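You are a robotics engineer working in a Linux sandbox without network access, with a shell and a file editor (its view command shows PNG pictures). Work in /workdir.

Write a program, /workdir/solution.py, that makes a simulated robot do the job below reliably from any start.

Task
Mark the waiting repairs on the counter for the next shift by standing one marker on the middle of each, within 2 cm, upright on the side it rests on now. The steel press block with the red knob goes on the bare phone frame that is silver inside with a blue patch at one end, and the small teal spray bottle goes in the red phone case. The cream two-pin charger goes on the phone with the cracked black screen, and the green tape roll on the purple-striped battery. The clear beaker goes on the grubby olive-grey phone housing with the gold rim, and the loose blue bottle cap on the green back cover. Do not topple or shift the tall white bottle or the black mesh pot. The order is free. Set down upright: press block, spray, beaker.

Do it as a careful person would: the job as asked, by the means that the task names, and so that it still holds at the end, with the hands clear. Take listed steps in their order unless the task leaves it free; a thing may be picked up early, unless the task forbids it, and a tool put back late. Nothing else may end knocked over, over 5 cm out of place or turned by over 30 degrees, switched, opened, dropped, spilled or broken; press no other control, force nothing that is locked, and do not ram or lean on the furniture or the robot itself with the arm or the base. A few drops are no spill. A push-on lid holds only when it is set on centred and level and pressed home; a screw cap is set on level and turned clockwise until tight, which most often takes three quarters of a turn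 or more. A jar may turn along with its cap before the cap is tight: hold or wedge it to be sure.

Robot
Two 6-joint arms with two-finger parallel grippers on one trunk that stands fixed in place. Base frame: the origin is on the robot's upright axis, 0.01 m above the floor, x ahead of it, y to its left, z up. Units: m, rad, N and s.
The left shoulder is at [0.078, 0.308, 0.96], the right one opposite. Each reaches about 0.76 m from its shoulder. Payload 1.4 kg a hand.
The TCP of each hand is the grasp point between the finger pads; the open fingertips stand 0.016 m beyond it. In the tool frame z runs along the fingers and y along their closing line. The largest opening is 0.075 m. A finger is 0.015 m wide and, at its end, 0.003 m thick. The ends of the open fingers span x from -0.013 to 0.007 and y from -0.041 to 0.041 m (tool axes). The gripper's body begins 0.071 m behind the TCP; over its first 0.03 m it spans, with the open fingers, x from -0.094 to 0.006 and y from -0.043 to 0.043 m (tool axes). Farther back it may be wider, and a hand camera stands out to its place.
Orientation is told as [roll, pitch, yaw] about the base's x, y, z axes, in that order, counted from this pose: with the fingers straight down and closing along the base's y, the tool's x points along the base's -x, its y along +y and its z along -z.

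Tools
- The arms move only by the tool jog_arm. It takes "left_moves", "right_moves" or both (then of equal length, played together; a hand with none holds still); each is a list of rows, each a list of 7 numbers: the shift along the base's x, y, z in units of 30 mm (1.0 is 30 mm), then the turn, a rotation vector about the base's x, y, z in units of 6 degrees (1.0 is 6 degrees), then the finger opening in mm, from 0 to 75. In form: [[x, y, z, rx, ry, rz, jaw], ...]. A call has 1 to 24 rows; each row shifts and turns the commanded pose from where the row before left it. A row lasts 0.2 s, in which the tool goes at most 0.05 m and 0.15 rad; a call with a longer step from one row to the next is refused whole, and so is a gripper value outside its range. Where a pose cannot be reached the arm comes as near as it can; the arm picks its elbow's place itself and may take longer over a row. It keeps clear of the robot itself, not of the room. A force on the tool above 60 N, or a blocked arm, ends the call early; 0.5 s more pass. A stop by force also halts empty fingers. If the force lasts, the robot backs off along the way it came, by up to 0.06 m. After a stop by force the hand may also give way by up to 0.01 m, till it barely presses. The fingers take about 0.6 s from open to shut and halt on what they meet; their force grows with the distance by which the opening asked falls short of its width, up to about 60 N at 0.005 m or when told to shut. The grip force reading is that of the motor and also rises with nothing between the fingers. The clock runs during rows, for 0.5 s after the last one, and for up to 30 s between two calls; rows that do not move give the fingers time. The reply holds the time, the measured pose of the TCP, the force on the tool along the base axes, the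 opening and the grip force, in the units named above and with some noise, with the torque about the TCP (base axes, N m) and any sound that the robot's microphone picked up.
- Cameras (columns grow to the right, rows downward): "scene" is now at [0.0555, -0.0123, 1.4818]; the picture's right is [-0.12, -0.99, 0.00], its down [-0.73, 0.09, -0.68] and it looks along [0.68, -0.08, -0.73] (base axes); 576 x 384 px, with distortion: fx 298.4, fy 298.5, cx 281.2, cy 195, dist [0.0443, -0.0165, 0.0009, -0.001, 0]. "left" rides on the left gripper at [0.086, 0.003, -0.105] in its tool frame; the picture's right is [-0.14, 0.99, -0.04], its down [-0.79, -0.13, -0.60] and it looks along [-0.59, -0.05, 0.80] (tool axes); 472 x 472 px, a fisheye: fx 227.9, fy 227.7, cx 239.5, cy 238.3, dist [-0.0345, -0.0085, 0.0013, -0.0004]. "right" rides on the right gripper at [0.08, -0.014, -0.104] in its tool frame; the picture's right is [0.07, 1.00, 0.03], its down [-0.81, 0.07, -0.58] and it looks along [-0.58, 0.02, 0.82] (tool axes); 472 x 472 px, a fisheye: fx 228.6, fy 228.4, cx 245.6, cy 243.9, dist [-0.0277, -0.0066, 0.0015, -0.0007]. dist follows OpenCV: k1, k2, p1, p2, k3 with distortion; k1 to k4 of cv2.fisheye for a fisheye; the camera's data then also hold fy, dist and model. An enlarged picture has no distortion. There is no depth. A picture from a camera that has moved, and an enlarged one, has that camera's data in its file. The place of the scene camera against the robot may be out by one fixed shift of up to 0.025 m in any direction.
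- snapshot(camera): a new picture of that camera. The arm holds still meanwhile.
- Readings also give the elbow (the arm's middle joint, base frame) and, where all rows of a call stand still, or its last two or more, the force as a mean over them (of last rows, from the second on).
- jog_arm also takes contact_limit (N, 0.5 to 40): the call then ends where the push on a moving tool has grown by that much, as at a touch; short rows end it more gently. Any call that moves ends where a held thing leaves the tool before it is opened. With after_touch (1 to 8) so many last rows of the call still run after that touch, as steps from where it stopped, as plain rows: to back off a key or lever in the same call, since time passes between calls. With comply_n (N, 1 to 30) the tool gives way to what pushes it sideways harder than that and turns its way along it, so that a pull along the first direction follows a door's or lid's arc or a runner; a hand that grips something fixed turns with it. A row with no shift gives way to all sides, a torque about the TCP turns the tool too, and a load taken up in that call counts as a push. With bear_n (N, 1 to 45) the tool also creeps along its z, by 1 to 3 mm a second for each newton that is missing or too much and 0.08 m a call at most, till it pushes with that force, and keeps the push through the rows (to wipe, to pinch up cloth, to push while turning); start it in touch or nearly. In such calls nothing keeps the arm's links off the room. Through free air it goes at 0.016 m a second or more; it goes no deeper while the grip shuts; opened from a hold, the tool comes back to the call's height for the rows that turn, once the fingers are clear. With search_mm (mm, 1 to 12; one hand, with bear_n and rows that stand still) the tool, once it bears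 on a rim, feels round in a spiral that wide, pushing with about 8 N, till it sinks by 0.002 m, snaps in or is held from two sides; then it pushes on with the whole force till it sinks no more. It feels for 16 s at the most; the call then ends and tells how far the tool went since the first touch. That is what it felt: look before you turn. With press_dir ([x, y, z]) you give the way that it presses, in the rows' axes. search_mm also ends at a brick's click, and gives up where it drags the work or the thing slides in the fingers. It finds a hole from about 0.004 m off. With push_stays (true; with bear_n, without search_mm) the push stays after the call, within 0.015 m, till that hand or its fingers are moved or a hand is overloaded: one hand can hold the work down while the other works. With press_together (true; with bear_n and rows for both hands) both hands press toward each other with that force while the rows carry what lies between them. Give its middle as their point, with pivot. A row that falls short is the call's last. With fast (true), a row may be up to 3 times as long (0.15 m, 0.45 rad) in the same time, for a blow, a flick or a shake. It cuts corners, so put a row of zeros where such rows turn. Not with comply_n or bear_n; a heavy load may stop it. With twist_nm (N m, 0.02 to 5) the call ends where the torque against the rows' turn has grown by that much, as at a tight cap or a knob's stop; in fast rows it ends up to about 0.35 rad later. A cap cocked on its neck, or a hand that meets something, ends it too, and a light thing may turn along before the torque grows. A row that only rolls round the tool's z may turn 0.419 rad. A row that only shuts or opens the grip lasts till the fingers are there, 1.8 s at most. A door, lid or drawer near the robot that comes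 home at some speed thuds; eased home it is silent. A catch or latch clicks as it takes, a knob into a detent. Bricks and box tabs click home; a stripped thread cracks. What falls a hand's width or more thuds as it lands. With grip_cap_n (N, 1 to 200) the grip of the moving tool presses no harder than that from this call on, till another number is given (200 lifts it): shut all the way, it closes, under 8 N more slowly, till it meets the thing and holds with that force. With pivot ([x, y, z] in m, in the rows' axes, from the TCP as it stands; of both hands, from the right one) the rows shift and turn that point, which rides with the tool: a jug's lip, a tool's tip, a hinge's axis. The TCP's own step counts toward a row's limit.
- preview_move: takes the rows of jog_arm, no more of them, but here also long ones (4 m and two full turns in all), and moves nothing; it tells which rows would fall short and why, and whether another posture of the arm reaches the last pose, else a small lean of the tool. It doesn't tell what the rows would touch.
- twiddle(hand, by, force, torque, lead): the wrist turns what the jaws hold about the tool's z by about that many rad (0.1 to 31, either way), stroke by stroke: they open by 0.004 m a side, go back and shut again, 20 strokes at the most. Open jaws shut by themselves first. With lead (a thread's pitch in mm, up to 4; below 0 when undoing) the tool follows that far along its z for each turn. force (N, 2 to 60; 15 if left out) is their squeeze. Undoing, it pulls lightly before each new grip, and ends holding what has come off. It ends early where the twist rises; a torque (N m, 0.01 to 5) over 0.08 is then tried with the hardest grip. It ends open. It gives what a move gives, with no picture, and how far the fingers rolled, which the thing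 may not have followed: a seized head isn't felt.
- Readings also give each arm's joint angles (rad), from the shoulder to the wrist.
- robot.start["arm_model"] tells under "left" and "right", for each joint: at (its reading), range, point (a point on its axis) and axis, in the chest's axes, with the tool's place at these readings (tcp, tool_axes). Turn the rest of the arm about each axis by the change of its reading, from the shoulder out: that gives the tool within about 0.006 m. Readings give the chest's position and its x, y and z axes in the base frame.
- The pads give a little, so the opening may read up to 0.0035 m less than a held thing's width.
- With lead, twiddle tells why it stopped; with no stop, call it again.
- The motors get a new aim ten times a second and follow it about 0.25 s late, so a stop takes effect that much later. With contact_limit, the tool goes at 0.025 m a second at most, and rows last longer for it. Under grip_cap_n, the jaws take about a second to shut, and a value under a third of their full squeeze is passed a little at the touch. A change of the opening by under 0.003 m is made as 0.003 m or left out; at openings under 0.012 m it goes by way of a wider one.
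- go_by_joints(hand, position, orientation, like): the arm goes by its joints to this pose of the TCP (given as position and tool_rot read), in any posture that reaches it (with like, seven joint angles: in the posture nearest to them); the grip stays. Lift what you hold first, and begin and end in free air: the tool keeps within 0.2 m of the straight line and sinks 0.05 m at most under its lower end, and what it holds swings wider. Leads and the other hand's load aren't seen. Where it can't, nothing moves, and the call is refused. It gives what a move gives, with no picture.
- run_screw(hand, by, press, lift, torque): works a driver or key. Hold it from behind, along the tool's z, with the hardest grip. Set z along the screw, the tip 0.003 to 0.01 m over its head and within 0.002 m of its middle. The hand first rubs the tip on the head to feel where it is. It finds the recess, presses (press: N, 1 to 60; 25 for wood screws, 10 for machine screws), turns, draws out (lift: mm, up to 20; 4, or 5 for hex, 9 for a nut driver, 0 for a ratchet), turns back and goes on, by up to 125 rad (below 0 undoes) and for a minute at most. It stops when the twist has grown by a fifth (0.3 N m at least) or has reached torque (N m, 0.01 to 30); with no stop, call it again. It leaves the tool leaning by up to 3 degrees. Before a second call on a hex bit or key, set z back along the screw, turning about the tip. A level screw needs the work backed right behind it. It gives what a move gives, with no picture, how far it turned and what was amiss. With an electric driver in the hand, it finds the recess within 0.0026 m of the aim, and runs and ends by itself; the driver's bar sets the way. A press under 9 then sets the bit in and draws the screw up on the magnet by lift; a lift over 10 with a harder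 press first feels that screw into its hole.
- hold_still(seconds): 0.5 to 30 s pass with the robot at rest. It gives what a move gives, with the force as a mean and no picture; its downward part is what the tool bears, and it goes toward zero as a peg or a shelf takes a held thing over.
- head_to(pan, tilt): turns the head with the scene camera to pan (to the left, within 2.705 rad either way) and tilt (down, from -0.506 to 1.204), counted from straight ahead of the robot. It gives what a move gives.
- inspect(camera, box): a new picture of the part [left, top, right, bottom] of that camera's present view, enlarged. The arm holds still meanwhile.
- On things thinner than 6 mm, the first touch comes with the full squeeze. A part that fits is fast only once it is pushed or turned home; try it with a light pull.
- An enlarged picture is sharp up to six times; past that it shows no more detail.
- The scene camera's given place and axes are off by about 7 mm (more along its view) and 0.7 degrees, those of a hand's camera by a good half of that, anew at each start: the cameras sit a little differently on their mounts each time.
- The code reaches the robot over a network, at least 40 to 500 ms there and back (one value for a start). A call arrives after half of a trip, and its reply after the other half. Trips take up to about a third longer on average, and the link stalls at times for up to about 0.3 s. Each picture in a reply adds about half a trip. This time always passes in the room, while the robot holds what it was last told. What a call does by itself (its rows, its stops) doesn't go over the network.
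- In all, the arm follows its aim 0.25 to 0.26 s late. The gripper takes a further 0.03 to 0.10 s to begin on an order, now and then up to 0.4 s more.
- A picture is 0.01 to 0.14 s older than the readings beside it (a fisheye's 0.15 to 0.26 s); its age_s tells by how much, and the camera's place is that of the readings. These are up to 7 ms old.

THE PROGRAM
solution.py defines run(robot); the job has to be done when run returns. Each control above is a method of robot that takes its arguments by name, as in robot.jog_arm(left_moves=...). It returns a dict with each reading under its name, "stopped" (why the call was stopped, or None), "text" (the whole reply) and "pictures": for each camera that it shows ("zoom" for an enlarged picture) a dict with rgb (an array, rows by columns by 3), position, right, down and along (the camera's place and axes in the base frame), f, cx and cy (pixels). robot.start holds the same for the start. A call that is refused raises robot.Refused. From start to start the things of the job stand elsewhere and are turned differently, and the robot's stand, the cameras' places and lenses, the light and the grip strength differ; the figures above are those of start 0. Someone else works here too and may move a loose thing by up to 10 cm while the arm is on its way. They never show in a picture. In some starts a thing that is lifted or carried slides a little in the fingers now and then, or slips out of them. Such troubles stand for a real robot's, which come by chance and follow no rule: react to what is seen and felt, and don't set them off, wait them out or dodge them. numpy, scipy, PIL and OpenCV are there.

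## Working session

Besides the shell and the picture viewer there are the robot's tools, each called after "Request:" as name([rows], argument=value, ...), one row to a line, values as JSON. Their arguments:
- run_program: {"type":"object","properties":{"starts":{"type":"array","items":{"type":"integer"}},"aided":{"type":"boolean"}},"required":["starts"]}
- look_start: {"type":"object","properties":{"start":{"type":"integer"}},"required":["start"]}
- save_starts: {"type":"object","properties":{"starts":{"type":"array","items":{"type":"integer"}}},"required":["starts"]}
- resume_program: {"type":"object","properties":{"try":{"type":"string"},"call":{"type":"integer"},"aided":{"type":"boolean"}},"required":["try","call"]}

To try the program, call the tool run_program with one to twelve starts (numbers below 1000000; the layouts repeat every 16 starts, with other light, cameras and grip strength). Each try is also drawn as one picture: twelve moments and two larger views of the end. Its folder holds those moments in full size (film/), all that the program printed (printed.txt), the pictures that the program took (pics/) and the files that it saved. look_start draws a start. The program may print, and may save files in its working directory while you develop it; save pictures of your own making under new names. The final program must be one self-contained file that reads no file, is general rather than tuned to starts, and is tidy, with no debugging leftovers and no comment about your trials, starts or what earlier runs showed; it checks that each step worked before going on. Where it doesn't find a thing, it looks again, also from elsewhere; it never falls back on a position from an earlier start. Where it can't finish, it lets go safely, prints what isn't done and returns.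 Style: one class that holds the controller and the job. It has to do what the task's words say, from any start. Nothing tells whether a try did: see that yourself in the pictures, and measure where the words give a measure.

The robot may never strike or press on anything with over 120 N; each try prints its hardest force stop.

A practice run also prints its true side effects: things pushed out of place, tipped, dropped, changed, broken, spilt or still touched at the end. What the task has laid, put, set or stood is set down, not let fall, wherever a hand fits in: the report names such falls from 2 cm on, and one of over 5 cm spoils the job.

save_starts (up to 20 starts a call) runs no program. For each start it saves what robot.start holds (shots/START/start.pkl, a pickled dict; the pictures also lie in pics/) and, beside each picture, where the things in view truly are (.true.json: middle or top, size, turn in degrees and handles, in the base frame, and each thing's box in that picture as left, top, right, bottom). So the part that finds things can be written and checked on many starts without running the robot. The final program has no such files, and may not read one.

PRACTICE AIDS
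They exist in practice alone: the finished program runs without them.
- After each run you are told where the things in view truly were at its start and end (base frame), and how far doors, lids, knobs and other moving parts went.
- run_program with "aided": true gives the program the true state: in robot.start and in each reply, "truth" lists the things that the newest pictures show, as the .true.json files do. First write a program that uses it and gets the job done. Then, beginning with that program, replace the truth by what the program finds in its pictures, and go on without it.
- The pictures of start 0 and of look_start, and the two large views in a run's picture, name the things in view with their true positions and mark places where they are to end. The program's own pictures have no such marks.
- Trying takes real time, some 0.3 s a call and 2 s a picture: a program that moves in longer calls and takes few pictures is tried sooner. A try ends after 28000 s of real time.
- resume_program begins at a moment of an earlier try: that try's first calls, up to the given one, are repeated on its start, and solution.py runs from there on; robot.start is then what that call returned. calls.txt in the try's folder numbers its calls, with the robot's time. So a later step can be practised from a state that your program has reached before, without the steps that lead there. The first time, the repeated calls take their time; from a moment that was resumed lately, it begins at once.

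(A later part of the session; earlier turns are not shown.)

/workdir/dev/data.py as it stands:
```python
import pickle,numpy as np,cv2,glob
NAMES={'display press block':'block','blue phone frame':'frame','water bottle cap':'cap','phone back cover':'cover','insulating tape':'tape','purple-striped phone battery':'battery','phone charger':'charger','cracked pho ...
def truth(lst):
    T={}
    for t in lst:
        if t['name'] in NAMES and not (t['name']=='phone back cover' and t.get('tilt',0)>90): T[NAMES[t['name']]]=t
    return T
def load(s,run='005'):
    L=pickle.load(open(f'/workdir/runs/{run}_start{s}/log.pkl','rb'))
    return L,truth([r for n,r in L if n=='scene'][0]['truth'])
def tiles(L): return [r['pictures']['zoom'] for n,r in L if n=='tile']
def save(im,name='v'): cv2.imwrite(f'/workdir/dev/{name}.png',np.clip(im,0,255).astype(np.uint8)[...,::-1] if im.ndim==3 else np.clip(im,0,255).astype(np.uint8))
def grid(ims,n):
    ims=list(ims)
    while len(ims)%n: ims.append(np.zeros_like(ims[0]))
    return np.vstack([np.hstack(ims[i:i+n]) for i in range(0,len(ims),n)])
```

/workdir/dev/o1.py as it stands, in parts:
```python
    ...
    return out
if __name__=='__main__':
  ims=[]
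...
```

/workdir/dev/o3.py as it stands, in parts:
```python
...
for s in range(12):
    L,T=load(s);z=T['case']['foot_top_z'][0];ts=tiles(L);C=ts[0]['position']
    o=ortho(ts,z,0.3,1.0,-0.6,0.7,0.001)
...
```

View /workdir/dev/v.png

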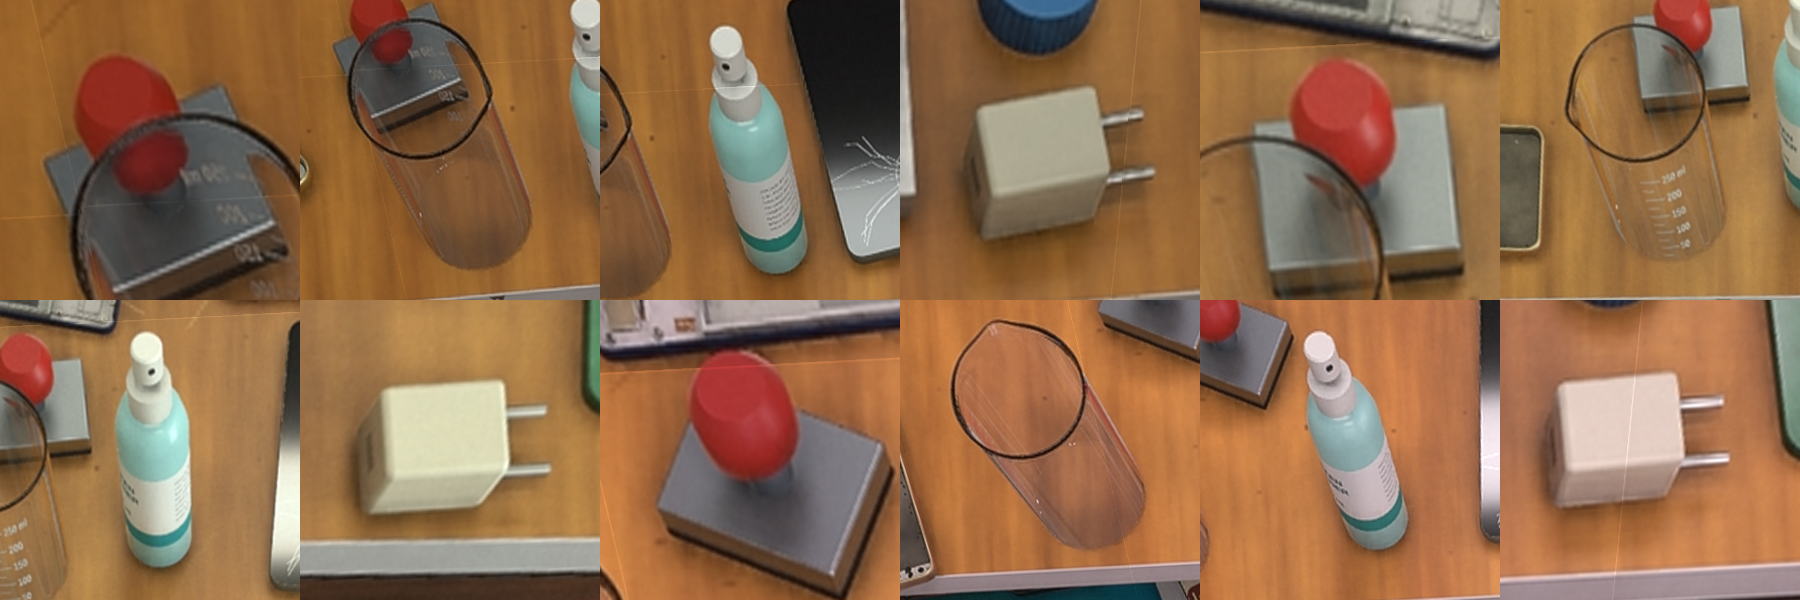

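```bash
cd /workdir && mkdir -p src && cat > src/10_head.py <<'E'
"""Stand one marker on each waiting repair.

The head camera maps the counter by fitting solid models of the things to a top-down mosaic.
Near a thing, the hand camera is fitted to that map, which tells where the soft arm truly is.
Grasps are chosen by reach and clearance, things are set down by touch, and every result is
measured in a new map before the job goes on.
"""
from types import SimpleNamespace as Record

import cv2
import numpy as np
from scipy.spatial.transform import Rotation

UP = np.array([0.0, 0.0, 1.0])


# ---------------------------------------------------------------- geometry

def turn(vector):
    return Rotation.from_rotvec(vector).as_matrix()


def turn_vector(matrix):
    return Rotation.from_matrix(matrix).as_rotvec()


def yawed(angle):
    return turn(np.multiply.outer(angle, UP))


def unit(v):
    return v / (np.linalg.norm(v, axis=-1, keepdims=True) + 1e-12)


def ramp(x, low, high):
    return np.clip((x - low) / (high - low), 0, 1)


def grid(*axes):
    return np.stack(np.meshgrid(*axes, indexing="ij"), -1).reshape(-1, len(axes))


def changed(record, **fields):
    return Record(**{**vars(record), **fields})


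def circle(radius, z, count=32):
    a = np.arange(count) * 2 * np.pi / count
    return np.c_[radius * np.cos(a), radius * np.sin(a), np.full(count, z)]


def lathe(*profile):
    """Corners of a convex solid of revolution, from (radius, z) pairs."""
    return np.vstack([circle(radius, z) for radius, z in profile])


def slab(width, length, height, corner):
    """Corners of a box with rounded upright edges."""
    arc = circle(corner, 0, 24) @ yawed(np.pi / 24)
    foot = arc + np.sign(arc) * [width / 2 - corner, length / 2 - corner, 0]
    return np.vstack([foot, foot + height * UP])


def patch(x0, x1, y0, y1, z, step=0.014):
    return grid(np.linspace(x0, x1, 2 + int((x1 - x0) / step)),
                np.linspace(y0, y1, 2 + int((y1 - y0) / step)), [z])


def border(width, length, z):
    points = patch(-width / 2, width / 2, -length / 2, length / 2, z)
    return points[(np.abs(points[:, :2]) / [width, length]).max(1) > 0.499]

E
cat > src/20_models.py <<'E'

# ---------------------------------------------------------------- what the things look like
# A model has convex parts, each with the colour that sets it off from its surroundings, and
# cues: groups of points where a colour is expected (weight above 0) or not (below 0).

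def flat_model(width, length, height, corner, colour, edge="solid", marks=()):
    x, y = width / 2 - 0.006, length / 2 - 0.006
    inside = patch(-x, x, -y, y, height, 0.02)
    around = border(width + 0.016 + height / 2, length + 0.016 + height / 2, height / 2)
    share = (1 - sum(weight for _, _, weight in marks)) / 2
    return Record(parts=[(slab(width, length, height, corner), edge)],
                  cues=[(inside, colour, share), (inside, "solid", share), (around, edge, -0.45), *marks],
                  yaws=np.radians(np.arange(0, 360 if marks else 180, 7.5)))


def round_model(radius, height, colour, inside):
    return Record(parts=[(lathe((radius, 0), (radius, height)), colour)],
                  cues=[(inside, colour, 1), (circle(radius + 0.016, height / 2, 16), colour, -1)],
                  yaws=[0.0])


def beaker_model():
    rim = circle(0.0342, 0.094, 48)
    rim[:, :2] *= 1 + 0.14 * ramp(np.abs(np.arctan2(rim[:, 1:2], rim[:, :1])), 0.42, 0) ** 1.5
    return Record(parts=[(rim, "line"), (lathe((0.034, 0), (0.036, 0.095)), None)],
                  cues=[(rim, "near line", 1), (circle(0.026, 0.094, 16), "near line", -0.35),
                        (circle(0.044, 0.094, 16), "near line", -0.35)],
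                  yaws=np.radians(np.arange(0, 360, 15)))


def spray_model():
    body = lathe((0.017, 0), (0.0185, 0.003), (0.0185, 0.092), (0.016, 0.101), (0.0105, 0.108))
    return Record(parts=[(body, "pale"), (lathe((0.0105, 0.108), (0.0105, 0.123)), "pale"),
                         (lathe((0.0075, 0.123), (0.0075, 0.143)), "pale")],
                  cues=[(np.vstack([circle(0.008, z, 6) for z in (0.062, 0.074, 0.085)]), "teal", 0.55),
                        (np.vstack([circle(0.008, z, 6) for z in (0.01, 0.03)]), "pale", 0.2),
                        (grid([0], [0], [0.112, 0.122, 0.132, 0.14]), "white", 0.25),
                        (circle(0.05, 0.075, 12), "teal", -0.6)],
                  yaws=[0.0])


def block_model():
    knob = lathe((0.008, 0.0245), (0.0128, 0.029), (0.015, 0.037), (0.0135, 0.044), (0.0085, 0.05))
    return Record(parts=[(knob, "red"), (slab(0.064, 0.048, 0.014, 0.002), "solid")],
                  cues=[(np.vstack([circle(0.01, 0.038, 8), circle(0.004, 0.038, 4)]), "red", 0.6),
                        (border(0.056, 0.04, 0.01), "solid", 0.25), (border(0.056, 0.04, 0.01), "grey", 0.15),
                        (circle(0.026, 0.038, 12), "red", -0.6), (border(0.082, 0.066, 0.007), "solid", -0.2)],
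                  yaws=np.radians(np.arange(0, 180, 10)))


def charger_model():
    pins = grid([0.025, 0.029, 0.033], [-0.0095, 0.0095], [0.012])
    return Record(parts=[(slab(0.04, 0.03, 0.024, 0.003), "cream"),
                         (slab(0.017, 0.023, 0.004, 0.001) + [0.0285, 0, 0.01], None)],
                  cues=[(patch(-0.016, 0.016, -0.011, 0.011, 0.024, 0.01), "cream", 0.6),
                        (patch(-0.016, 0.016, -0.011, 0.011, 0.004, 0.02), "solid", 0.25),
                        (pins, "near streak", 0.15), (pins * [-1, 1, 1], "near streak", -0.1),
                        (border(0.072, 0.062, 0.014), "cream", -0.8)],
                  yaws=np.radians(np.arange(0, 360, 10)))


def bottle_model():
    return Record(parts=[(lathe((0.028, 0), (0.031, 0.006), (0.031, 0.125), (0.027, 0.142), (0.017, 0.157)), "solid"),
                         (lathe((0.017, 0.157), (0.017, 0.175)), None)],
                  cues=[(np.vstack([circle(0.02, z, 6) for z in (0.01, 0.035, 0.105, 0.13)]), "grey", 0.5),
                        (circle(0.012, 0.125, 6), "white", 0.3),
                        (grid([-0.03], [-0.008, 0, 0.008], [0.097]), "near blue", 0.2),
                        (grid([0], [-0.05, 0.05], [0.02, 0.06, 0.1, 0.14]), "grey", -0.5),
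                        (grid([-0.04], [-0.01, 0.01], [0]), "grey", -0.2)],
                  yaws=[0.0])


def pot_model():
    return Record(parts=[(lathe((0.039, 0), (0.041, 0.1)), "dark")],
                  cues=[(np.vstack([circle(0.03, 0.003, 12), circle(0.012, 0.003, 4)]), "dark", 0.6),
                        (circle(0.02, 0.09, 12), "near line", 0.4), (circle(0.052, 0, 16), "dark", -0.5)],
                  yaws=[0.0])


MODELS = {
    "spray": spray_model(),
    "block": block_model(),
    "cap": round_model(0.0195, 0.016, "blue", np.vstack([circle(0.014, 0.016, 10), circle(0.006, 0.008, 4)])),
    "tape": round_model(0.031, 0.019, "green", circle(0.0245, 0.019, 20)),
    "bottle": bottle_model(),
    "pot": pot_model(),
    "case": flat_model(0.079, 0.164, 0.010, 0.011, "red", "red"),
    "cover": flat_model(0.075, 0.160, 0.005, 0.009, "jade"),
    "battery": flat_model(0.062, 0.092, 0.005, 0.002, "white",
                          marks=[(patch(-0.028, -0.018, -0.04, 0.04, 0.005), "near purple", 0.4)]),
    "frame": flat_model(0.071, 0.156, 0.007, 0.009, "white",
                        marks=[(patch(0.004, 0.022, -0.069, -0.06, 0.006), "near blue", 0.3)]),
    "housing": flat_model(0.075, 0.153, 0.007, 0.009, "olive"),
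    "box": flat_model(0.092, 0.167, 0.012, 0.003, "black",
                      marks=[(grid([-0.043, 0.043], np.linspace(-0.07, 0.07, 6), [0.012]), "near white", 0.3)]),
    "phone": flat_model(0.074, 0.159, 0.008, 0.009, "grey"),
    "charger": charger_model(),
    "beaker": beaker_model(),
}
FLATS = ("case", "cover", "battery", "frame", "housing", "box", "phone")
JOBS = {"beaker": "housing", "tape": "battery", "cap": "cover", "spray": "case", "charger": "phone", "block": "frame"}


def new_thing(name, pos, yaw=0.0):
    """A thing on the map; pos is the middle of its foot."""
    return Record(name=name, pos=np.array(pos, float), rot=yawed(yaw), scale=1.0)


def placed(thing, points):
    return thing.pos + thing.scale * points @ thing.rot.T

E
cat > src/30_vision.py <<'E'

# ---------------------------------------------------------------- pictures

def view_of(picture):
    return Record(rgb=picture["rgb"], pos=np.array(picture["position"], float),
                  axes=np.array([picture["right"], picture["down"], picture["along"]], float),
                  focal=np.array([picture["f"], picture.get("fy", picture["f"])]),
                  centre=np.array([picture["cx"], picture["cy"]]),
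                  fisheye=picture["dist"] if picture.get("model") == "fisheye" else None)


def project(view, points):
    local = (points - view.pos) @ view.axes.T
    if view.fisheye is None:
        return local[..., :2] / np.maximum(local[..., 2:], 1e-4) * view.focal + view.centre
    off_axis = np.linalg.norm(local[..., :2], axis=-1, keepdims=True) + 1e-12
    angle = np.minimum(np.arctan2(off_axis, local[..., 2:]), 1.6)
    bent = angle * np.polyval([*view.fisheye[::-1], 1], angle ** 2)
    return local[..., :2] * bent / off_axis * view.focal + view.centre


def sample(image, pixels):
    """Bilinear samples; zero outside the picture."""
    flat = pixels.reshape(-1, 2).astype(np.float32)
    rows = np.pad(flat, ((0, 1024 - len(flat) % 1024), (0, 0))).reshape(-1, 1024, 2)
    values = cv2.remap(image, rows, None, cv2.INTER_LINEAR)
    return values.reshape(-1, *image.shape[2:])[:len(flat)].reshape(pixels.shape[:-1] + image.shape[2:])


def mosaic(tiles, drop=0.675, ahead=(0.2, 1.25), aside=0.72):
    """Joins enlarged head pictures into one that looks straight down, at about 1 mm a pixel."""
    size = int((ahead[1] - ahead[0]) * 1000), int(aside * 2000)
    view = Record(rgb=np.zeros((*size, 3), np.uint8), pos=tiles[0].pos, fisheye=None,
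                  axes=np.array([[0, -1, 0], [-1, 0, 0], [0, 0, -1.0]]),
                  focal=np.full(2, drop * 1000), centre=np.array([aside, ahead[1]]) * 1000)
    pixels = grid(np.arange(size[0]), np.arange(size[1]))[:, ::-1]
    points = view.pos + np.c_[(pixels - view.centre) / view.focal, np.ones(len(pixels))] @ view.axes
    depth = np.zeros(size)
    for tile in tiles:
        at = project(tile, points).reshape(*size, 2).astype(np.float32)
        inset = np.minimum(at, np.array(tile.rgb.shape[1::-1]) - 1 - at).min(-1)
        better = inset > depth
        view.rgb[better] = cv2.remap(tile.rgb, at, None, cv2.INTER_CUBIC, borderMode=cv2.BORDER_REPLICATE)[better]
        depth = np.maximum(depth, inset)
    return read_colours(view, depth > 0)


def read_colours(view, shown):
    """Adds a 0..1 map for each named colour, freed of the camera's cast and brightness."""
    smooth = cv2.GaussianBlur(view.rgb.astype(np.float32), (0, 0), 0.8) + 6
    red, green, blue = cv2.split(np.log(smooth))
    a, b, light = red - green, blue - green, smooth.mean(2)
    woody = shown & (a > 0.2) & (b < -0.3)
    light = light / np.percentile(light[woody if woody.sum() > 500 else shown], 60)
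    cast = np.array([0.02, -0.04])
    for width in (0.22, 0.14, 0.1):
        neutral = shown & (light > 1.05) & (np.hypot(a - cast[0], b - cast[1]) < width)
        if neutral.sum() > 200:
            cast = np.array([np.median(a[neutral]), np.median(b[neutral])])
    a, b = a - float(cast[0]), b - float(cast[1])
    warm, leafy = (a - b) / 2 ** 0.5, -(a + b) / 6 ** 0.5
    hue, strength = np.degrees(np.arctan2(leafy, warm)), np.hypot(warm, leafy)

    def tone(middle, spread, least):
        off = np.abs((hue - middle + 180) % 360 - 180)
        return ramp(off, spread + 7, spread - 7) * ramp(strength, 0.7 * least, 1.3 * least)

    def disc(size):
        return cv2.getStructuringElement(cv2.MORPH_ELLIPSE, (size, size))

    grey = ramp(strength, 0.26, 0.15)
    colours = {
        "solid": 1 - tone(4, 20, 0.3) * ramp(light, 0.25, 0.4),
        "red": ramp(a, 0.5, 0.75) * ramp(a + b, 0.3, 0.55),
        "green": tone(95, 24, 0.19), "jade": tone(132, 25, 0.11), "blue": tone(181, 20, 0.33),
        "teal": tone(156, 24, 0.1) * ramp(light, 0.7, 1.0), "purple": tone(-115, 32, 0.19),
        "grey": grey, "white": grey * ramp(light, 0.9, 1.25),
        "cream": grey * ramp(light, 0.8, 1.15) * ramp(warm, -0.01, 0.025),
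        "olive": ramp(strength, 0.33, 0.24) * ramp(warm, 0.02, 0.07) * ramp(light, 0.35, 0.5) * ramp(light, 1.4, 1.1),
        "black": grey * ramp(light, 0.95, 0.7), "dark": ramp(light, 0.7, 0.45),
        "line": ramp(1 - light / cv2.morphologyEx(light, cv2.MORPH_CLOSE, disc(9)), 0.08, 0.4),
        "streak": ramp(cv2.morphologyEx(light - warm, cv2.MORPH_TOPHAT, disc(9)), 0.15, 0.5),
    }
    colours["pale"] = np.maximum(grey * ramp(light, 0.65, 0.95), tone(156, 24, 0.1))
    for name in ("line", "streak", "blue", "purple", "white"):
        colours["near " + name] = cv2.GaussianBlur(cv2.dilate(colours[name], disc(5)), (0, 0), 1)
    view.colours = colours
    view.shades = cv2.merge([0.6 * light, warm * np.sqrt(light), 1.5 * leafy * np.sqrt(light)])
    view.shown = cv2.erode(shown.astype(np.float32), disc(5))
    return view


# ---------------------------------------------------------------- fitting models to pictures

def cue_score(view, name, locate):
    """How well the colours suit a model, for each of the placements that locate() makes."""
    total = 0
    for points, colour, weight in MODELS[name].cues:
        pixels = project(view, locate(points))
        shown = sample(view.shown, pixels)
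        found = (sample(view.colours[colour], pixels) * shown).sum(-1)
        total = total + weight * found / np.maximum(shown.sum(-1), 0.4 * len(points))
    return total


def search(view, name, spots, count=3):
    """The likeliest upright placements of a thing among the spots, well apart, best first."""
    model = MODELS[name]
    points, colour, _ = model.cues[0]
    core = points[np.argsort(np.hypot(points[:, 0], points[:, 1]))[:max(12, len(points) // 3)]]
    hint = sample(view.colours[colour], project(view, spots[:, None] + core)).mean(1)
    spots = spots[hint > 0.3]
    if not len(spots):
        return []
    scores = np.array([cue_score(view, name, lambda p: spots[:, None] + p @ yawed(yaw).T) for yaw in model.yaws])
    best = []
    for _ in range(count):
        yaw, spot = np.unravel_index(scores.argmax(), scores.shape)
        if scores[yaw, spot] < 0.3:
            break
        best.append(new_thing(name, spots[spot], model.yaws[yaw]))
        scores[:, np.linalg.norm(spots - spots[spot], axis=1) < 0.03] = 0
    return best


def contour(eye, corners):
    """The corners of a convex solid that bound it as seen from the eye, in order."""
    along = unit(corners.mean(0) - eye)
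    right = unit(np.cross(along, [0.1, 1, 0.2]) + 1e-6)
    local = (corners - eye) @ np.array([right, np.cross(along, right), along]).T
    flat = local[:, :2] / np.maximum(local[:, 2:], 1e-3)
    return corners[cv2.convexHull((1000 * flat).astype(np.float32), returnPoints=False)[:, 0]]


def trace(loop, step=0.003):
    """Evenly spaced points along a closed line, and its direction at each."""
    closed = np.vstack([loop, loop[:1]])
    run = np.r_[0, np.cumsum(np.linalg.norm(np.diff(closed, axis=0), axis=1))]
    at = np.linspace(0, run[-1], max(12, int(run[-1] / step)), endpoint=False)
    points, ahead = (np.stack([np.interp(s, run, c) for c in closed.T], 1) for s in (at, at + 1e-4))
    return points, unit(ahead - points)


def cover_mask(view, solids, grow=2):
    """Where convex solids hide the picture."""
    mask = np.zeros(view.rgb.shape[:2], np.float32)
    for corners in solids:
        pixels = np.round(project(view, trace(contour(view.pos, corners))[0])).astype(np.int32)
        cv2.fillPoly(mask, [pixels], 1)
        cv2.polylines(mask, [pixels], True, 1, 2 * grow + 1)
    return mask


def solids_of(things):
    return [placed(thing, corners) for thing in things for corners, _ in MODELS[thing.name].parts]


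def in_front(view, thing, things):
    """The other things that can hide this one."""
    def distance(t):
        return np.linalg.norm((t.pos - view.pos)[:2])
    return [t for t in things if t.name != thing.name and t.name not in FLATS and t.name != "beaker"
            and (thing.name in FLATS or distance(t) < distance(thing))]


def outline(view, thing, things=(), weight=1.0):
    """The visible stretches of a thing's outline."""
    stretches = []
    solids = solids_of([thing])
    others = solids_of(in_front(view, thing, things))
    for index, (_, colour) in enumerate(MODELS[thing.name].parts):
        if colour is None:
            continue
        own = [] if colour == "line" else solids[:index] + solids[index + 1:]
        points, along = trace(solids[index] if colour == "line" else contour(view.pos, solids[index]))
        if thing.name == "block" and index == 0:
            own = []
        free = sample(view.shown * (1 - cover_mask(view, own + others)), project(view, points)) > 0.9
        if free.any():
            stretches.append(Record(points=points[free], along=along[free], colour=colour,
                                    weight=weight, name=thing.name))
    return stretches


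def find_edges(view, points, along, colour, reach):
    """Looks across an outline for the true edge: pixels, normals and how clear each edge is."""
    pixels = project(view, points)
    normals = unit(project(view, points + 1e-4 * along) - pixels)[:, ::-1] * [1, -1]
    offsets = np.arange(-reach - 3, reach + 3.1, 0.5)
    across = pixels[:, None] + offsets[:, None] * normals[:, None]
    member = sample(view.colours[colour], across)
    shades = sample(view.shades, across)
    if colour == "line":
        level = shades[..., 0] + 0.05
        clarity = 2 * member[:, 6:-6] * (1 - level[:, 6:-6] / np.minimum(level[:, :-12], level[:, 12:]))
    else:
        fall = (member[:, :-12] + member[:, 3:-9] - member[:, 9:-3] - member[:, 12:]) / 2
        clarity = 3 * np.linalg.norm(shades[:, 8:-4] - shades[:, 4:-8], axis=-1) * ramp(fall, 0.1, 0.6)
    clarity = clarity * (sample(view.shown, across)[:, 6:-6] > 0.9)
    offsets = offsets[6:-6]
    peaks = (clarity[:, 1:-1] >= clarity[:, :-2]) & (clarity[:, 1:-1] > clarity[:, 2:])
    favour = clarity[:, 1:-1] * peaks * np.exp(-0.7 * (offsets[1:-1] / reach) ** 2)
    rows, best = np.arange(len(points)), favour.argmax(1) + 1
    before, peak, after = (clarity[rows, best + k] for k in (-1, 0, 1))
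    shift = offsets[best] + np.clip(0.25 * (after - before) / (2 * peak - before - after + 1e-6), -0.5, 0.5)
    return pixels + shift[:, None] * normals, normals, ramp(peak, 0.06, 0.3) * (favour.max(1) > 0)


def align(view, stretches, pivot, freedom, reaches, start=None):
    """The motion about the pivot (shift, turn, growth) that lays outlines on the picture's edges.

    freedom holds how large each of its seven numbers is expected to be. Also gives, for each
    thing, the share of its outline that found an edge.
    """
    def moved(points, m):
        return pivot + m[:3] + (1 + m[6]) * (points - pivot) @ turn(m[3:6]).T

    freedom = np.array(freedom, float)
    free = np.flatnonzero(freedom)
    motion = np.zeros(7) if start is None else np.array(start, float)
    if not stretches:
        return motion, {}
    points = np.vstack([s.points for s in stretches])
    names = np.concatenate([[s.name] * len(s.points) for s in stretches])
    weights = np.concatenate([[s.weight] * len(s.points) for s in stretches])
    for reach in reaches:
        edges = [find_edges(view, moved(s.points, motion), s.along @ turn(motion[3:6]).T, s.colour, reach)
                 for s in stretches]
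        goal, normals, clarity = (np.concatenate(part) for part in zip(*edges))

        def misses(m):
            return ((project(view, moved(points, m)) - goal) * normals).sum(1)

        for softness in (0.5, 0.3, 0.2):
            miss = misses(motion)
            slopes = np.stack([(misses(motion + 1e-5 * np.eye(7)[k]) - miss) / 1e-5 for k in free], 1)
            trust = 0.5 * weights * clarity / (1 + (miss / max(softness * reach, 0.8)) ** 2)
            prior = freedom[free] ** -2.0
            motion[free] -= np.linalg.solve((slopes.T * trust) @ slopes + np.diag(prior),
                                            (slopes.T * trust) @ miss + prior * motion[free])
    met = (np.abs(misses(motion)) < 1.8) & (clarity > 0.2)
    return motion, {str(name): float(met[names == name].mean()) for name in set(names)
                    if (names == name).sum() >= 10}


def refine(view, thing, things=(), reaches=(8, 5, 3), growth=0.02):
    """The thing slid and turned on the counter to suit the picture, with its score and support."""
    for stage in (reaches, reaches[-1:]):
        spin = 0.15 if len(MODELS[thing.name].yaws) > 1 else 0
        motion, support = align(view, outline(view, thing, things), thing.pos,
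                                [0.01, 0.01, 0, 0, 0, spin, growth], stage)
        thing = changed(thing, pos=thing.pos + motion[:3], rot=turn(motion[3:6]) @ thing.rot,
                        scale=float(np.clip(thing.scale * (1 + motion[6]), 0.9, 1.1)))
    open_view = changed(view, shown=view.shown * (1 - cover_mask(view, solids_of(in_front(view, thing, things)))))
    return changed(thing, support=support.get(thing.name, 0.0),
                   score=float(cue_score(open_view, thing.name, lambda p: placed(thing, p))))

E
cat > dev/build.sh <<'E'
#!/bin/sh
cd /workdir && cat src/[0-9]*.py > dev/sol.py
E
chmod +x dev/build.sh; dev/build.sh
cat > dev/t1.py <<'E'
import sys,time; sys.path.insert(0,'/workdir/dev')
import data as D
from sol import *
np.set_printoptions(precision=3,suppress=True,linewidth=220)
def draw(view,things,k=1):
    im=cv2.resize(view.rgb,None,fx=k,fy=k,interpolation=cv2.INTER_CUBIC)
    for t in things:
        for s in outline(view,t,things):
            for u,v in (project(view,s.points)+.5)*k-.5: cv2.circle(im,(int(round(u)),int(round(v))),0 if k<2 else 1,(0,255,255),-1)
    return im
if __name__=='__main__':
  import collections,pickle
  S=collections.defaultdict(list);out={}
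  for s in range(12):
    L,T=D.load(s);t0=time.time()
    view=mosaic([view_of(p) for p in D.tiles(L)]);t1=time.time()
    z=0.8;things={}
    for n in MODELS:
        st=0.003 if n in('beaker','charger') else 0.005
        spots=grid(np.arange(0.3,1.05 if n in('bottle','pot') else 0.9,st),np.arange(-0.58,0.65,st),[z])
        if n in FLATS:
            for o in things.values():
                if o.name in FLATS: spots=spots[np.linalg.norm((spots-o.pos)[:,:2],axis=1)>0.055]
        v=view if n not in FLATS else changed(view,shown=view.shown*(1-cover_mask(view,solids_of([t for t in things.values() if t.name not in FLATS]))))
        c=sorted((refine(view,t,things.values()) for t in search(v,n,spots)),key=lambda t:-(t.score+0.5*t.support))
        if not c: S[n].append('none');continue
        things[n]=c[0]
        e=np.linalg.norm(c[0].pos[:2]-T[n]['centre'][:2]) if n in T else 0
        S[n].append(f"{'!!' if e>0.06 else ''}{c[0].score*100:.0f}/{c[0].support*100:.0f}"+(f"({c[1].score*100:.0f}/{c[1].support*100:.0f})" if len(c)>1 else ''))
    out[s]=things
  print(t1-t0,time.time()-t1)
  for n in S: print(n,' '.join(S[n]))
  for n in S: print(n,np.array([o[n].scale/np.median([o[k].scale for k in FLATS if k in o]) for o in out.values() if n in o]))
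  pickle.dump(out,open('dev/det.pkl','wb'))
E
python3 dev/t1.py
```

```text
1.403864860534668 10.04195499420166
spray 91/93(31/24) 96/94(62/34) 87/84(52/12) 92/93(25/27) 92/93(72/3) 95/94(53/13) 97/94(52/35) 92/94(44/20) 95/94(47/12) 96/93(55/34) 91/93(54/17) 96/97(52/18)
block 89/73(46/20) 91/72(46/24) 92/86(56/18) 92/63(60/24) 74/50(44/13) 74/68(50/23) 92/63(44/16) 91/59(43/17) 95/79(44/28) 93/69(65/17) 94/50(44/20) 91/68(59/23)
cap 100/100(42/6) 100/98(46/41) 100/100(48/39) 100/100(35/38) 100/100(35/43) 100/100(56/37) 100/100(53/20) 100/100(56/4) 100/100(39/18) 100/92(47/12) 100/100(55/4) 100/96(70/16)
tape 100/52(10/5) 100/58(32/18) 100/54 100/53(17/23) 100/53 100/59(34/4) 100/60(32/4) 100/52 100/53 100/53(43/30) 100/53(29/16) 100/52(37/25)
bottle 98/94(71/7) 99/99(81/45) 100/99(100/68) 97/92(80/55) 100/70(80/97) 98/96(70/47) 100/95(80/57) 90/100(76/53) 99/99(100/70) 99/95(100/69) 99/100(89/61) 100/100(100/76)
pot 86/87(71/31) 74/64(67/68) 85/89(64/29) 84/89(61/29) 84/93(60/42) 83/91(56/20) 83/77(63/16) 83/91(61/13) 84/91(61/41) 78/63(57/41) 83/93(62/29) 78/63(52/34)
case 98/97(71/55) 100/85(86/58) 98/100(82/54) 98/99(72/56) 97/91(75/44) 97/100(79/54) 99/87(75/46) 98/93(79/53) 98/100(79/58) 97/91(74/51) 98/99(80/56) 98/97(75/55)
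cover 93/90(68/59) 94/86(77/49) 94/93(66/57) 90/88(67/59) 95/90(71/46) 92/96(64/52) 94/94(75/52) 92/92(71/48) 95/90(64/53) 93/92(76/52) 93/93(73/50) 92/87(75/51)
battery 95/100(48/77) 96/100(65/45) 94/100(44/80) 93/100(56/39) 96/100(60/41) 87/100(63/49) 94/100(70/45) 96/100(48/77) 93/100(56/39) 93/100(66/50) 94/100(58/43) 96/100(48/79)
frame 82/96(51/100) 82/91(48/33) 85/96(51/100) 85/95(51/100) 84/94(39/53) 84/96(51/99) 81/92(50/100) 74/91(54/99) 83/95(51/99) 73/97(50/99) 78/96(51/99) 79/97(50/99)
housing 89/86(71/65) 98/99(71/54) 95/76(75/55) 99/100(57/68) 93/93(78/59) 95/91(80/59) 94/99(77/57) 98/100(81/59) 90/97(77/57) 97/97(81/57) 81/85(70/57) 96/100(82/56)
box 88/97(68/57) 74/77(69/56) 85/96(55/66) 89/98(70/59) 88/96(62/71) 87/95(68/54) 89/83(65/55) 86/97(64/57) 92/99(60/51) 77/83(58/62) 88/83(62/68) 89/99(65/56)
phone 100/100(85/68) 99/99(81/48) 100/100(81/51) 100/100(75/67) 100/99(79/49) 100/100(79/48) 100/99(80/52) 100/100(79/48) 100/100(79/47) 100/99(83/67) 100/100(84/62) 100/99(81/65)
charger 87/73(74/60) 99/78(69/51) 97/98(68/55) 92/68(48/68) 99/78(58/46) 89/98(68/41) 98/67(68/62) 100/96(71/57) 98/77(75/57) 93/70(74/29) 100/77(66/50) 99/69(67/33)
beaker 88/86(52/69) 89/97(44/40) 91/89(46/59) 93/97(44/61) 84/82(51/34) 91/94(41/38) 91/92(42/38) 91/96(45/60) 93/99(39/41) 86/97(42/34) 96/99(42/59) 92/92(51/68)
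spray [1.029 1.04  1.046 1.034 1.038 1.048 1.036 1.034 1.031 1.037 1.037 1.032]
block [1.01  1.005 1.032 0.952 1.046 1.036 0.996 0.944 1.017 1.011 0.975 0.957]
cap [0.991 1.002 1.    1.005 0.991 1.001 1.002 1.001 0.993 1.001 0.992 0.991]
tape [1.002 0.999 1.001 1.002 0.996 1.003 1.002 1.012 0.998 1.01  1.005 1.005]
bottle [1.036 1.041 1.035 1.042 1.047 1.038 1.034 1.036 1.035 1.041 1.036 1.035]
pot [1.073 0.97  1.04  0.998 1.032 0.985 1.01  0.996 1.002 0.994 1.03  1.055]
case [1.    0.986 0.999 1.    1.004 1.002 1.008 1.    1.002 1.004 0.997 0.995]
cover [0.996 1.008 1.005 1.008 1.    1.004 1.005 1.002 1.001 1.006 1.    1.   ]
battery [0.996 1.    1.002 1.01  0.997 0.999 0.997 0.99  0.983 0.996 0.997 0.985]
frame [1.016 1.006 1.009 1.006 1.003 1.003 1.    1.007 1.008 1.    1.005 1.   ]
housing [1.003 0.986 0.992 0.981 0.977 0.978 0.967 0.978 0.984 0.965 0.968 0.978]
box [1.015 0.969 0.988 0.982 1.028 0.997 1.013 1.009 0.986 0.97  1.002 1.008]
phone [1.    1.006 1.    1.    0.999 1.    1.    1.    1.    1.002 1.001 1.001]
charger [0.962 0.947 0.954 0.985 0.939 0.962 0.965 0.949 0.957 0.968 0.961 0.961]
beaker [1.032 1.035 1.025 1.024 1.03  1.021 1.02  1.028 1.022 1.025 1.025 1.035]
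```

```bash
cd /workdir && cat > dev/t2.py <<'E'
import sys,time,pickle; sys.path.insert(0,'/workdir/dev')
import data as D
from sol import *
def crop(view,t,things=(),N=380):
    px=np.vstack([project(view,c) for c in solids_of([t])]);c=(px.min(0)+px.max(0))/2;k=N/(np.ptp(px,axis=0).max()+16)
    M=np.array([[k,0,N/2-k*c[0]],[0,k,N/2-k*c[1]]]);im=cv2.warpAffine(view.rgb,M,(N,N),flags=cv2.INTER_CUBIC)
    for s in outline(view,t,things):
        for u,v in project(view,s.points)*k+M[:,2]: cv2.circle(im,(int(round(u)),int(round(v))),1,(0,255,255),-1)
    return im
if __name__=='__main__':
    out=pickle.load(open('dev/det.pkl','rb'));s=10
    L,T=D.load(s);view=mosaic([view_of(p) for p in D.tiles(L)])
    D.save(D.grid([crop(view,out[s][n]) for n in 'spray block tape bottle pot housing charger beaker cover frame'.split()],5))
E
python3 dev/t2.py
```

```text
(no output)
```

View /workdir/dev/v.png

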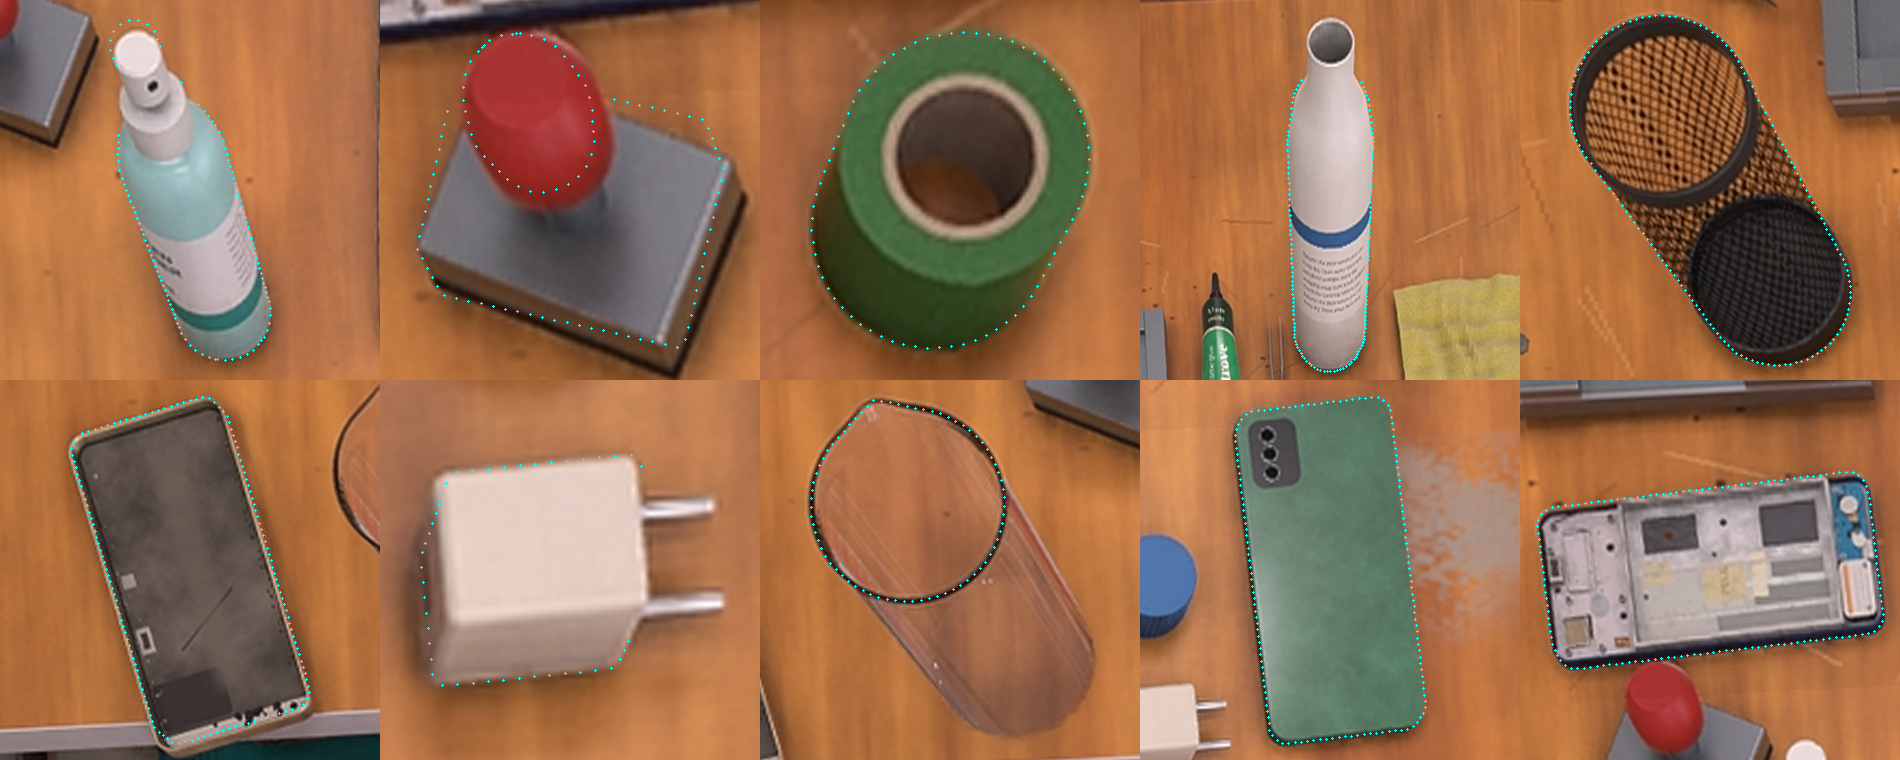

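```bash
cd /workdir && python3 - <<'E'
import re
p='src/30_vision.py';s=open(p).read()
s=s.replace('"green": tone(95, 24, 0.19)','"green": tone(84, 36, 0.19)')
s=s.replace('''    colours["pale"] = np.maximum(grey * ramp(light, 0.65, 0.95), tone(156, 24, 0.1))
''','''    colours["cool"] = ramp(warm, 0.62, 0.15)
    colours["pale"] = colours["cool"] * ramp(light, 0.35, 0.75)
''')
open(p,'w').write(s)
p='src/20_models.py';s=open(p).read()
s=s.replace('edge="solid", marks','edge="cool", marks').replace('(around, edge, -0.45)','(around, "solid", -0.45)')
s=s.replace('0.024, 0.003), "cream")','0.024, 0.003), "pale")').replace('0.014, 0.002), "solid")','0.014, 0.002), "cool")').replace('0.157)), "solid")','0.157)), "pale")')
open(p,'w').write(s)
E
dev/build.sh; cat > dev/t3.py <<'E'
import sys,time,pickle; sys.path.insert(0,'/workdir/dev')
import data as D
from sol import *
import sol
from t2 import crop
np.set_printoptions(precision=4,suppress=True,linewidth=220)
def true_things(T):
    return {n:new_thing(n,[*t['centre'][:2],t['foot_top_z'][0]],np.radians(t['yaw'])) for n,t in T.items()}
def true_view(view,det,TT):
    ks=['case','cover','battery','frame','phone','cap','tape']
    A=np.array([TT[k].pos for k in ks]);B=np.array([det[k].pos for k in ks])
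    B=view.pos+(B-view.pos)*((A[0,2]-view.pos[2])/(B[:,2:]-view.pos[2]))
    piv=A.mean(0);r,_=Rotation.align_vectors(B-B.mean(0),A-piv)
    m=np.r_[B.mean(0)-piv,r.as_rotvec(),0]
    st=sum([outline(view,TT[k],TT.values()) for k in ks],[])
    m,sup=align(view,st,piv,[.05,.05,.05,.02,.02,.02,0],(10,8,5,3,3),m)
    R=turn(m[3:6])
    return changed(view,pos=piv+R.T@(view.pos-piv-m[:3]),axes=view.axes@R),m
if __name__=='__main__':
    out=pickle.load(open('dev/det.pkl','rb'));V=[]
    for s in range(12):
        L,T=D.load(s);view=mosaic([view_of(p) for p in D.tiles(L)]);TT=true_things(T)
        view.colours={k:view.colours[k] for k in ('cool','pale','red','green','blue','line','dark')}
        v,m=true_view(view,out[s],TT);V.append((v,TT));print(s,(v.pos-view.pos)*1e3,np.degrees(m[3:6]))
    def spray(p): return [(lathe((p[0]-.002,0),(p[0],.003),(p[0],p[1]),(p[2],p[3]),(p[4],p[5])),'pale'),(lathe((p[4],p[5]),(p[4],p[6])),'pale'),(lathe((p[7],p[6]),(p[7],p[8])),'pale')]
    def block(p): return [(lathe((p[0]*.55,p[1]-p[0]*.83),(p[0]*.87,p[1]-p[0]*.5),(p[0],p[1]),(p[0]*.92,p[1]+p[0]*.39),(p[2],p[3])),'red'),(slab(p[4],p[5],p[6],.002),'cool')]
    def charger(p): return [(slab(p[0],p[1],p[2],.003)+[p[3],0,0],'pale'),(slab(.017,.023,.004,.001)+[p[0]/2+.0085+p[3],0,.01],None)]
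    def housing(p): return [(slab(p[0],p[1],p[2],.008)+[0,p[3],.007-p[2]],'cool')]
    def beaker(p):
        rim=circle(p[0],p[1],48);rim[:,:2]*=1+p[2]*10*ramp(np.abs(np.arctan2(rim[:,1:2],rim[:,:1])),0.45,0)**1.5
        return [(rim+[p[3],0,0],'line')]
    def bottle(p): return [(lathe((p[0]-.003,0),(p[0],.006),(p[0],p[1]),(p[2],p[3]),(p[4],p[5])),'pale'),(lathe((p[4],p[5]),(p[4],p[6])),'pale')]
    def fl(c,col='cool'): return lambda p:[(slab(p[0],p[1],p[2],c),col)]
    cy=lambda col:lambda p:[(lathe((p[0],0),(p[0],p[1])),col)]
    ims=[]
    for n,f,p in (('spray',spray,[.0185,.088,.016,.097,.0105,.105,.12,.0075,.14]),('block',block,[.016,.038,.01,.05,.064,.048,.012]),('charger',charger,[.039,.03,.024,-.009]),('housing',housing,[.071,.149,.001,0]),('beaker',beaker,[.035,.094,.014,-.002]),('bottle',bottle,[.031,.125,.027,.14,.016,.16,.175]),
        ('case',fl(.011,'red'),[.079,.164,.01]),('cover',fl(.009),[.075,.16,.005]),('frame',fl(.009),[.071,.156,.007]),('phone',fl(.009),[.074,.159,.008]),('battery',fl(.002),[.062,.092,.005]),('tape',cy('green'),[.031,.019]),('cap',cy('blue'),[.0195,.016])):
        p=np.array(p);p0=p.copy()
        for reach in (8,6,4,3,3):
            MODELS[n].parts=f(p);H=np.eye(len(p))/.004**2;g=H@(p-p0);rs=[]
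            for v,TT in V:
                t=TT[n];base=[placed(t,c) for c,_ in f(p)];allb=np.vstack(base)
                dV=[(np.vstack([placed(t,c) for c,_ in f(p+1e-5*e)])-allb)/1e-5 for e in np.eye(len(p))]
                vv=changed(v,shown=v.shown*(1-cover_mask(v,solids_of([TT['beaker']])))) if n=='block' else v
                for st in outline(vv,t,TT.values()):
                    goal,nr,cl=find_edges(vv,st.points,st.along,st.colour,reach);px=project(v,st.points);r=((px-goal)*nr).sum(1)
                    d=allb[None]-st.points[:,None];al=(d*st.along[:,None]).sum(-1);off=np.linalg.norm(d-al[...,None]*st.along[:,None],axis=-1)
                    k=(off*100+abs(al)).argmin(1)
                    J=np.stack([((project(v,st.points+1e-5*d_[k])-px)*nr).sum(1)/1e-5 for d_ in dV],1)
                    w=cl/(1+(r/max(.8,reach*.3))**2);H=H+(J.T*w)@J;g=g+(J.T*w)@r;rs.append(r[cl>.2])
            p=p-np.linalg.solve(H,g)
        MODELS[n].parts=f(p);print(n,p,np.median(abs(np.concatenate(rs))))
        if len(ims)<5: ims.append(crop(V[10][0],V[10][1][n]))
    D.save(D.grid(ims,5))
E
python3 dev/t3.py
```

```text
0 [-2.7796 13.4841 -4.7819] [0.7468 0.327  0.6907]
1 [-2.3135 -8.3223 -7.5149] [ 0.0514  0.639  -0.0111]
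2 [-28.9169  -1.1416  10.428 ] [ 0.0067  0.3313 -0.1554]
3 [ 6.7876 16.7843  0.6856] [-0.2731  0.2541  0.2244]
4 [-14.0875  -0.1198  -5.7481] [0.4825 0.1789 0.488 ]
5 [ 6.4431 -7.8297  6.7563] [-0.5001  0.1417 -0.0969]
6 [-15.3558  11.1023 -12.6239] [-0.1824  0.7177  0.6635]
7 [ 12.7517   4.2183 -10.2041] [-0.1625  0.9452 -0.2923]
8 [  5.8236  -2.7291 -19.9678] [0.1365 0.3366 0.318 ]
9 [-2.2418 13.4517 -8.2298] [-0.4454  0.8048  0.0322]
10 [-24.9144  -6.4966   5.7055] [-0.091   0.5643  0.0277]
11 [-11.2981   3.745   -2.8737] [0.6937 0.9762 0.2046]
spray [0.0195 0.087  0.017  0.0969 0.0111 0.105  0.1195 0.0076 0.1379] 0.581757180374308
block [0.0161 0.0364 0.0108 0.0486 0.0637 0.0476 0.012 ] 0.5369967408377496
charger [ 0.039   0.0305  0.0192 -0.0076] 0.34850539266366426
housing [0.0721 0.1509 0.0052 0.0002] 0.48802677727266097
beaker [0.0349 0.0912 0.0026 0.0012] 0.6827373951555185
bottle [0.0321 0.1267 0.0267 0.1452 0.0163 0.1605 0.1763] 0.5036761027214295
case [0.0767 0.1637 0.0101] 0.36854238807440115
cover [0.0726 0.1596 0.0053] 0.409459151319387
frame [0.0705 0.1557 0.007 ] 0.30986380576467853
phone [0.0735 0.1587 0.0056] 0.30282515286806216
battery [0.0599 0.0909 0.0061] 0.31693615763742766
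tape [0.0302 0.02  ] 0.47239872812296757
cap [0.0196 0.0137] 0.36894408612727037
```

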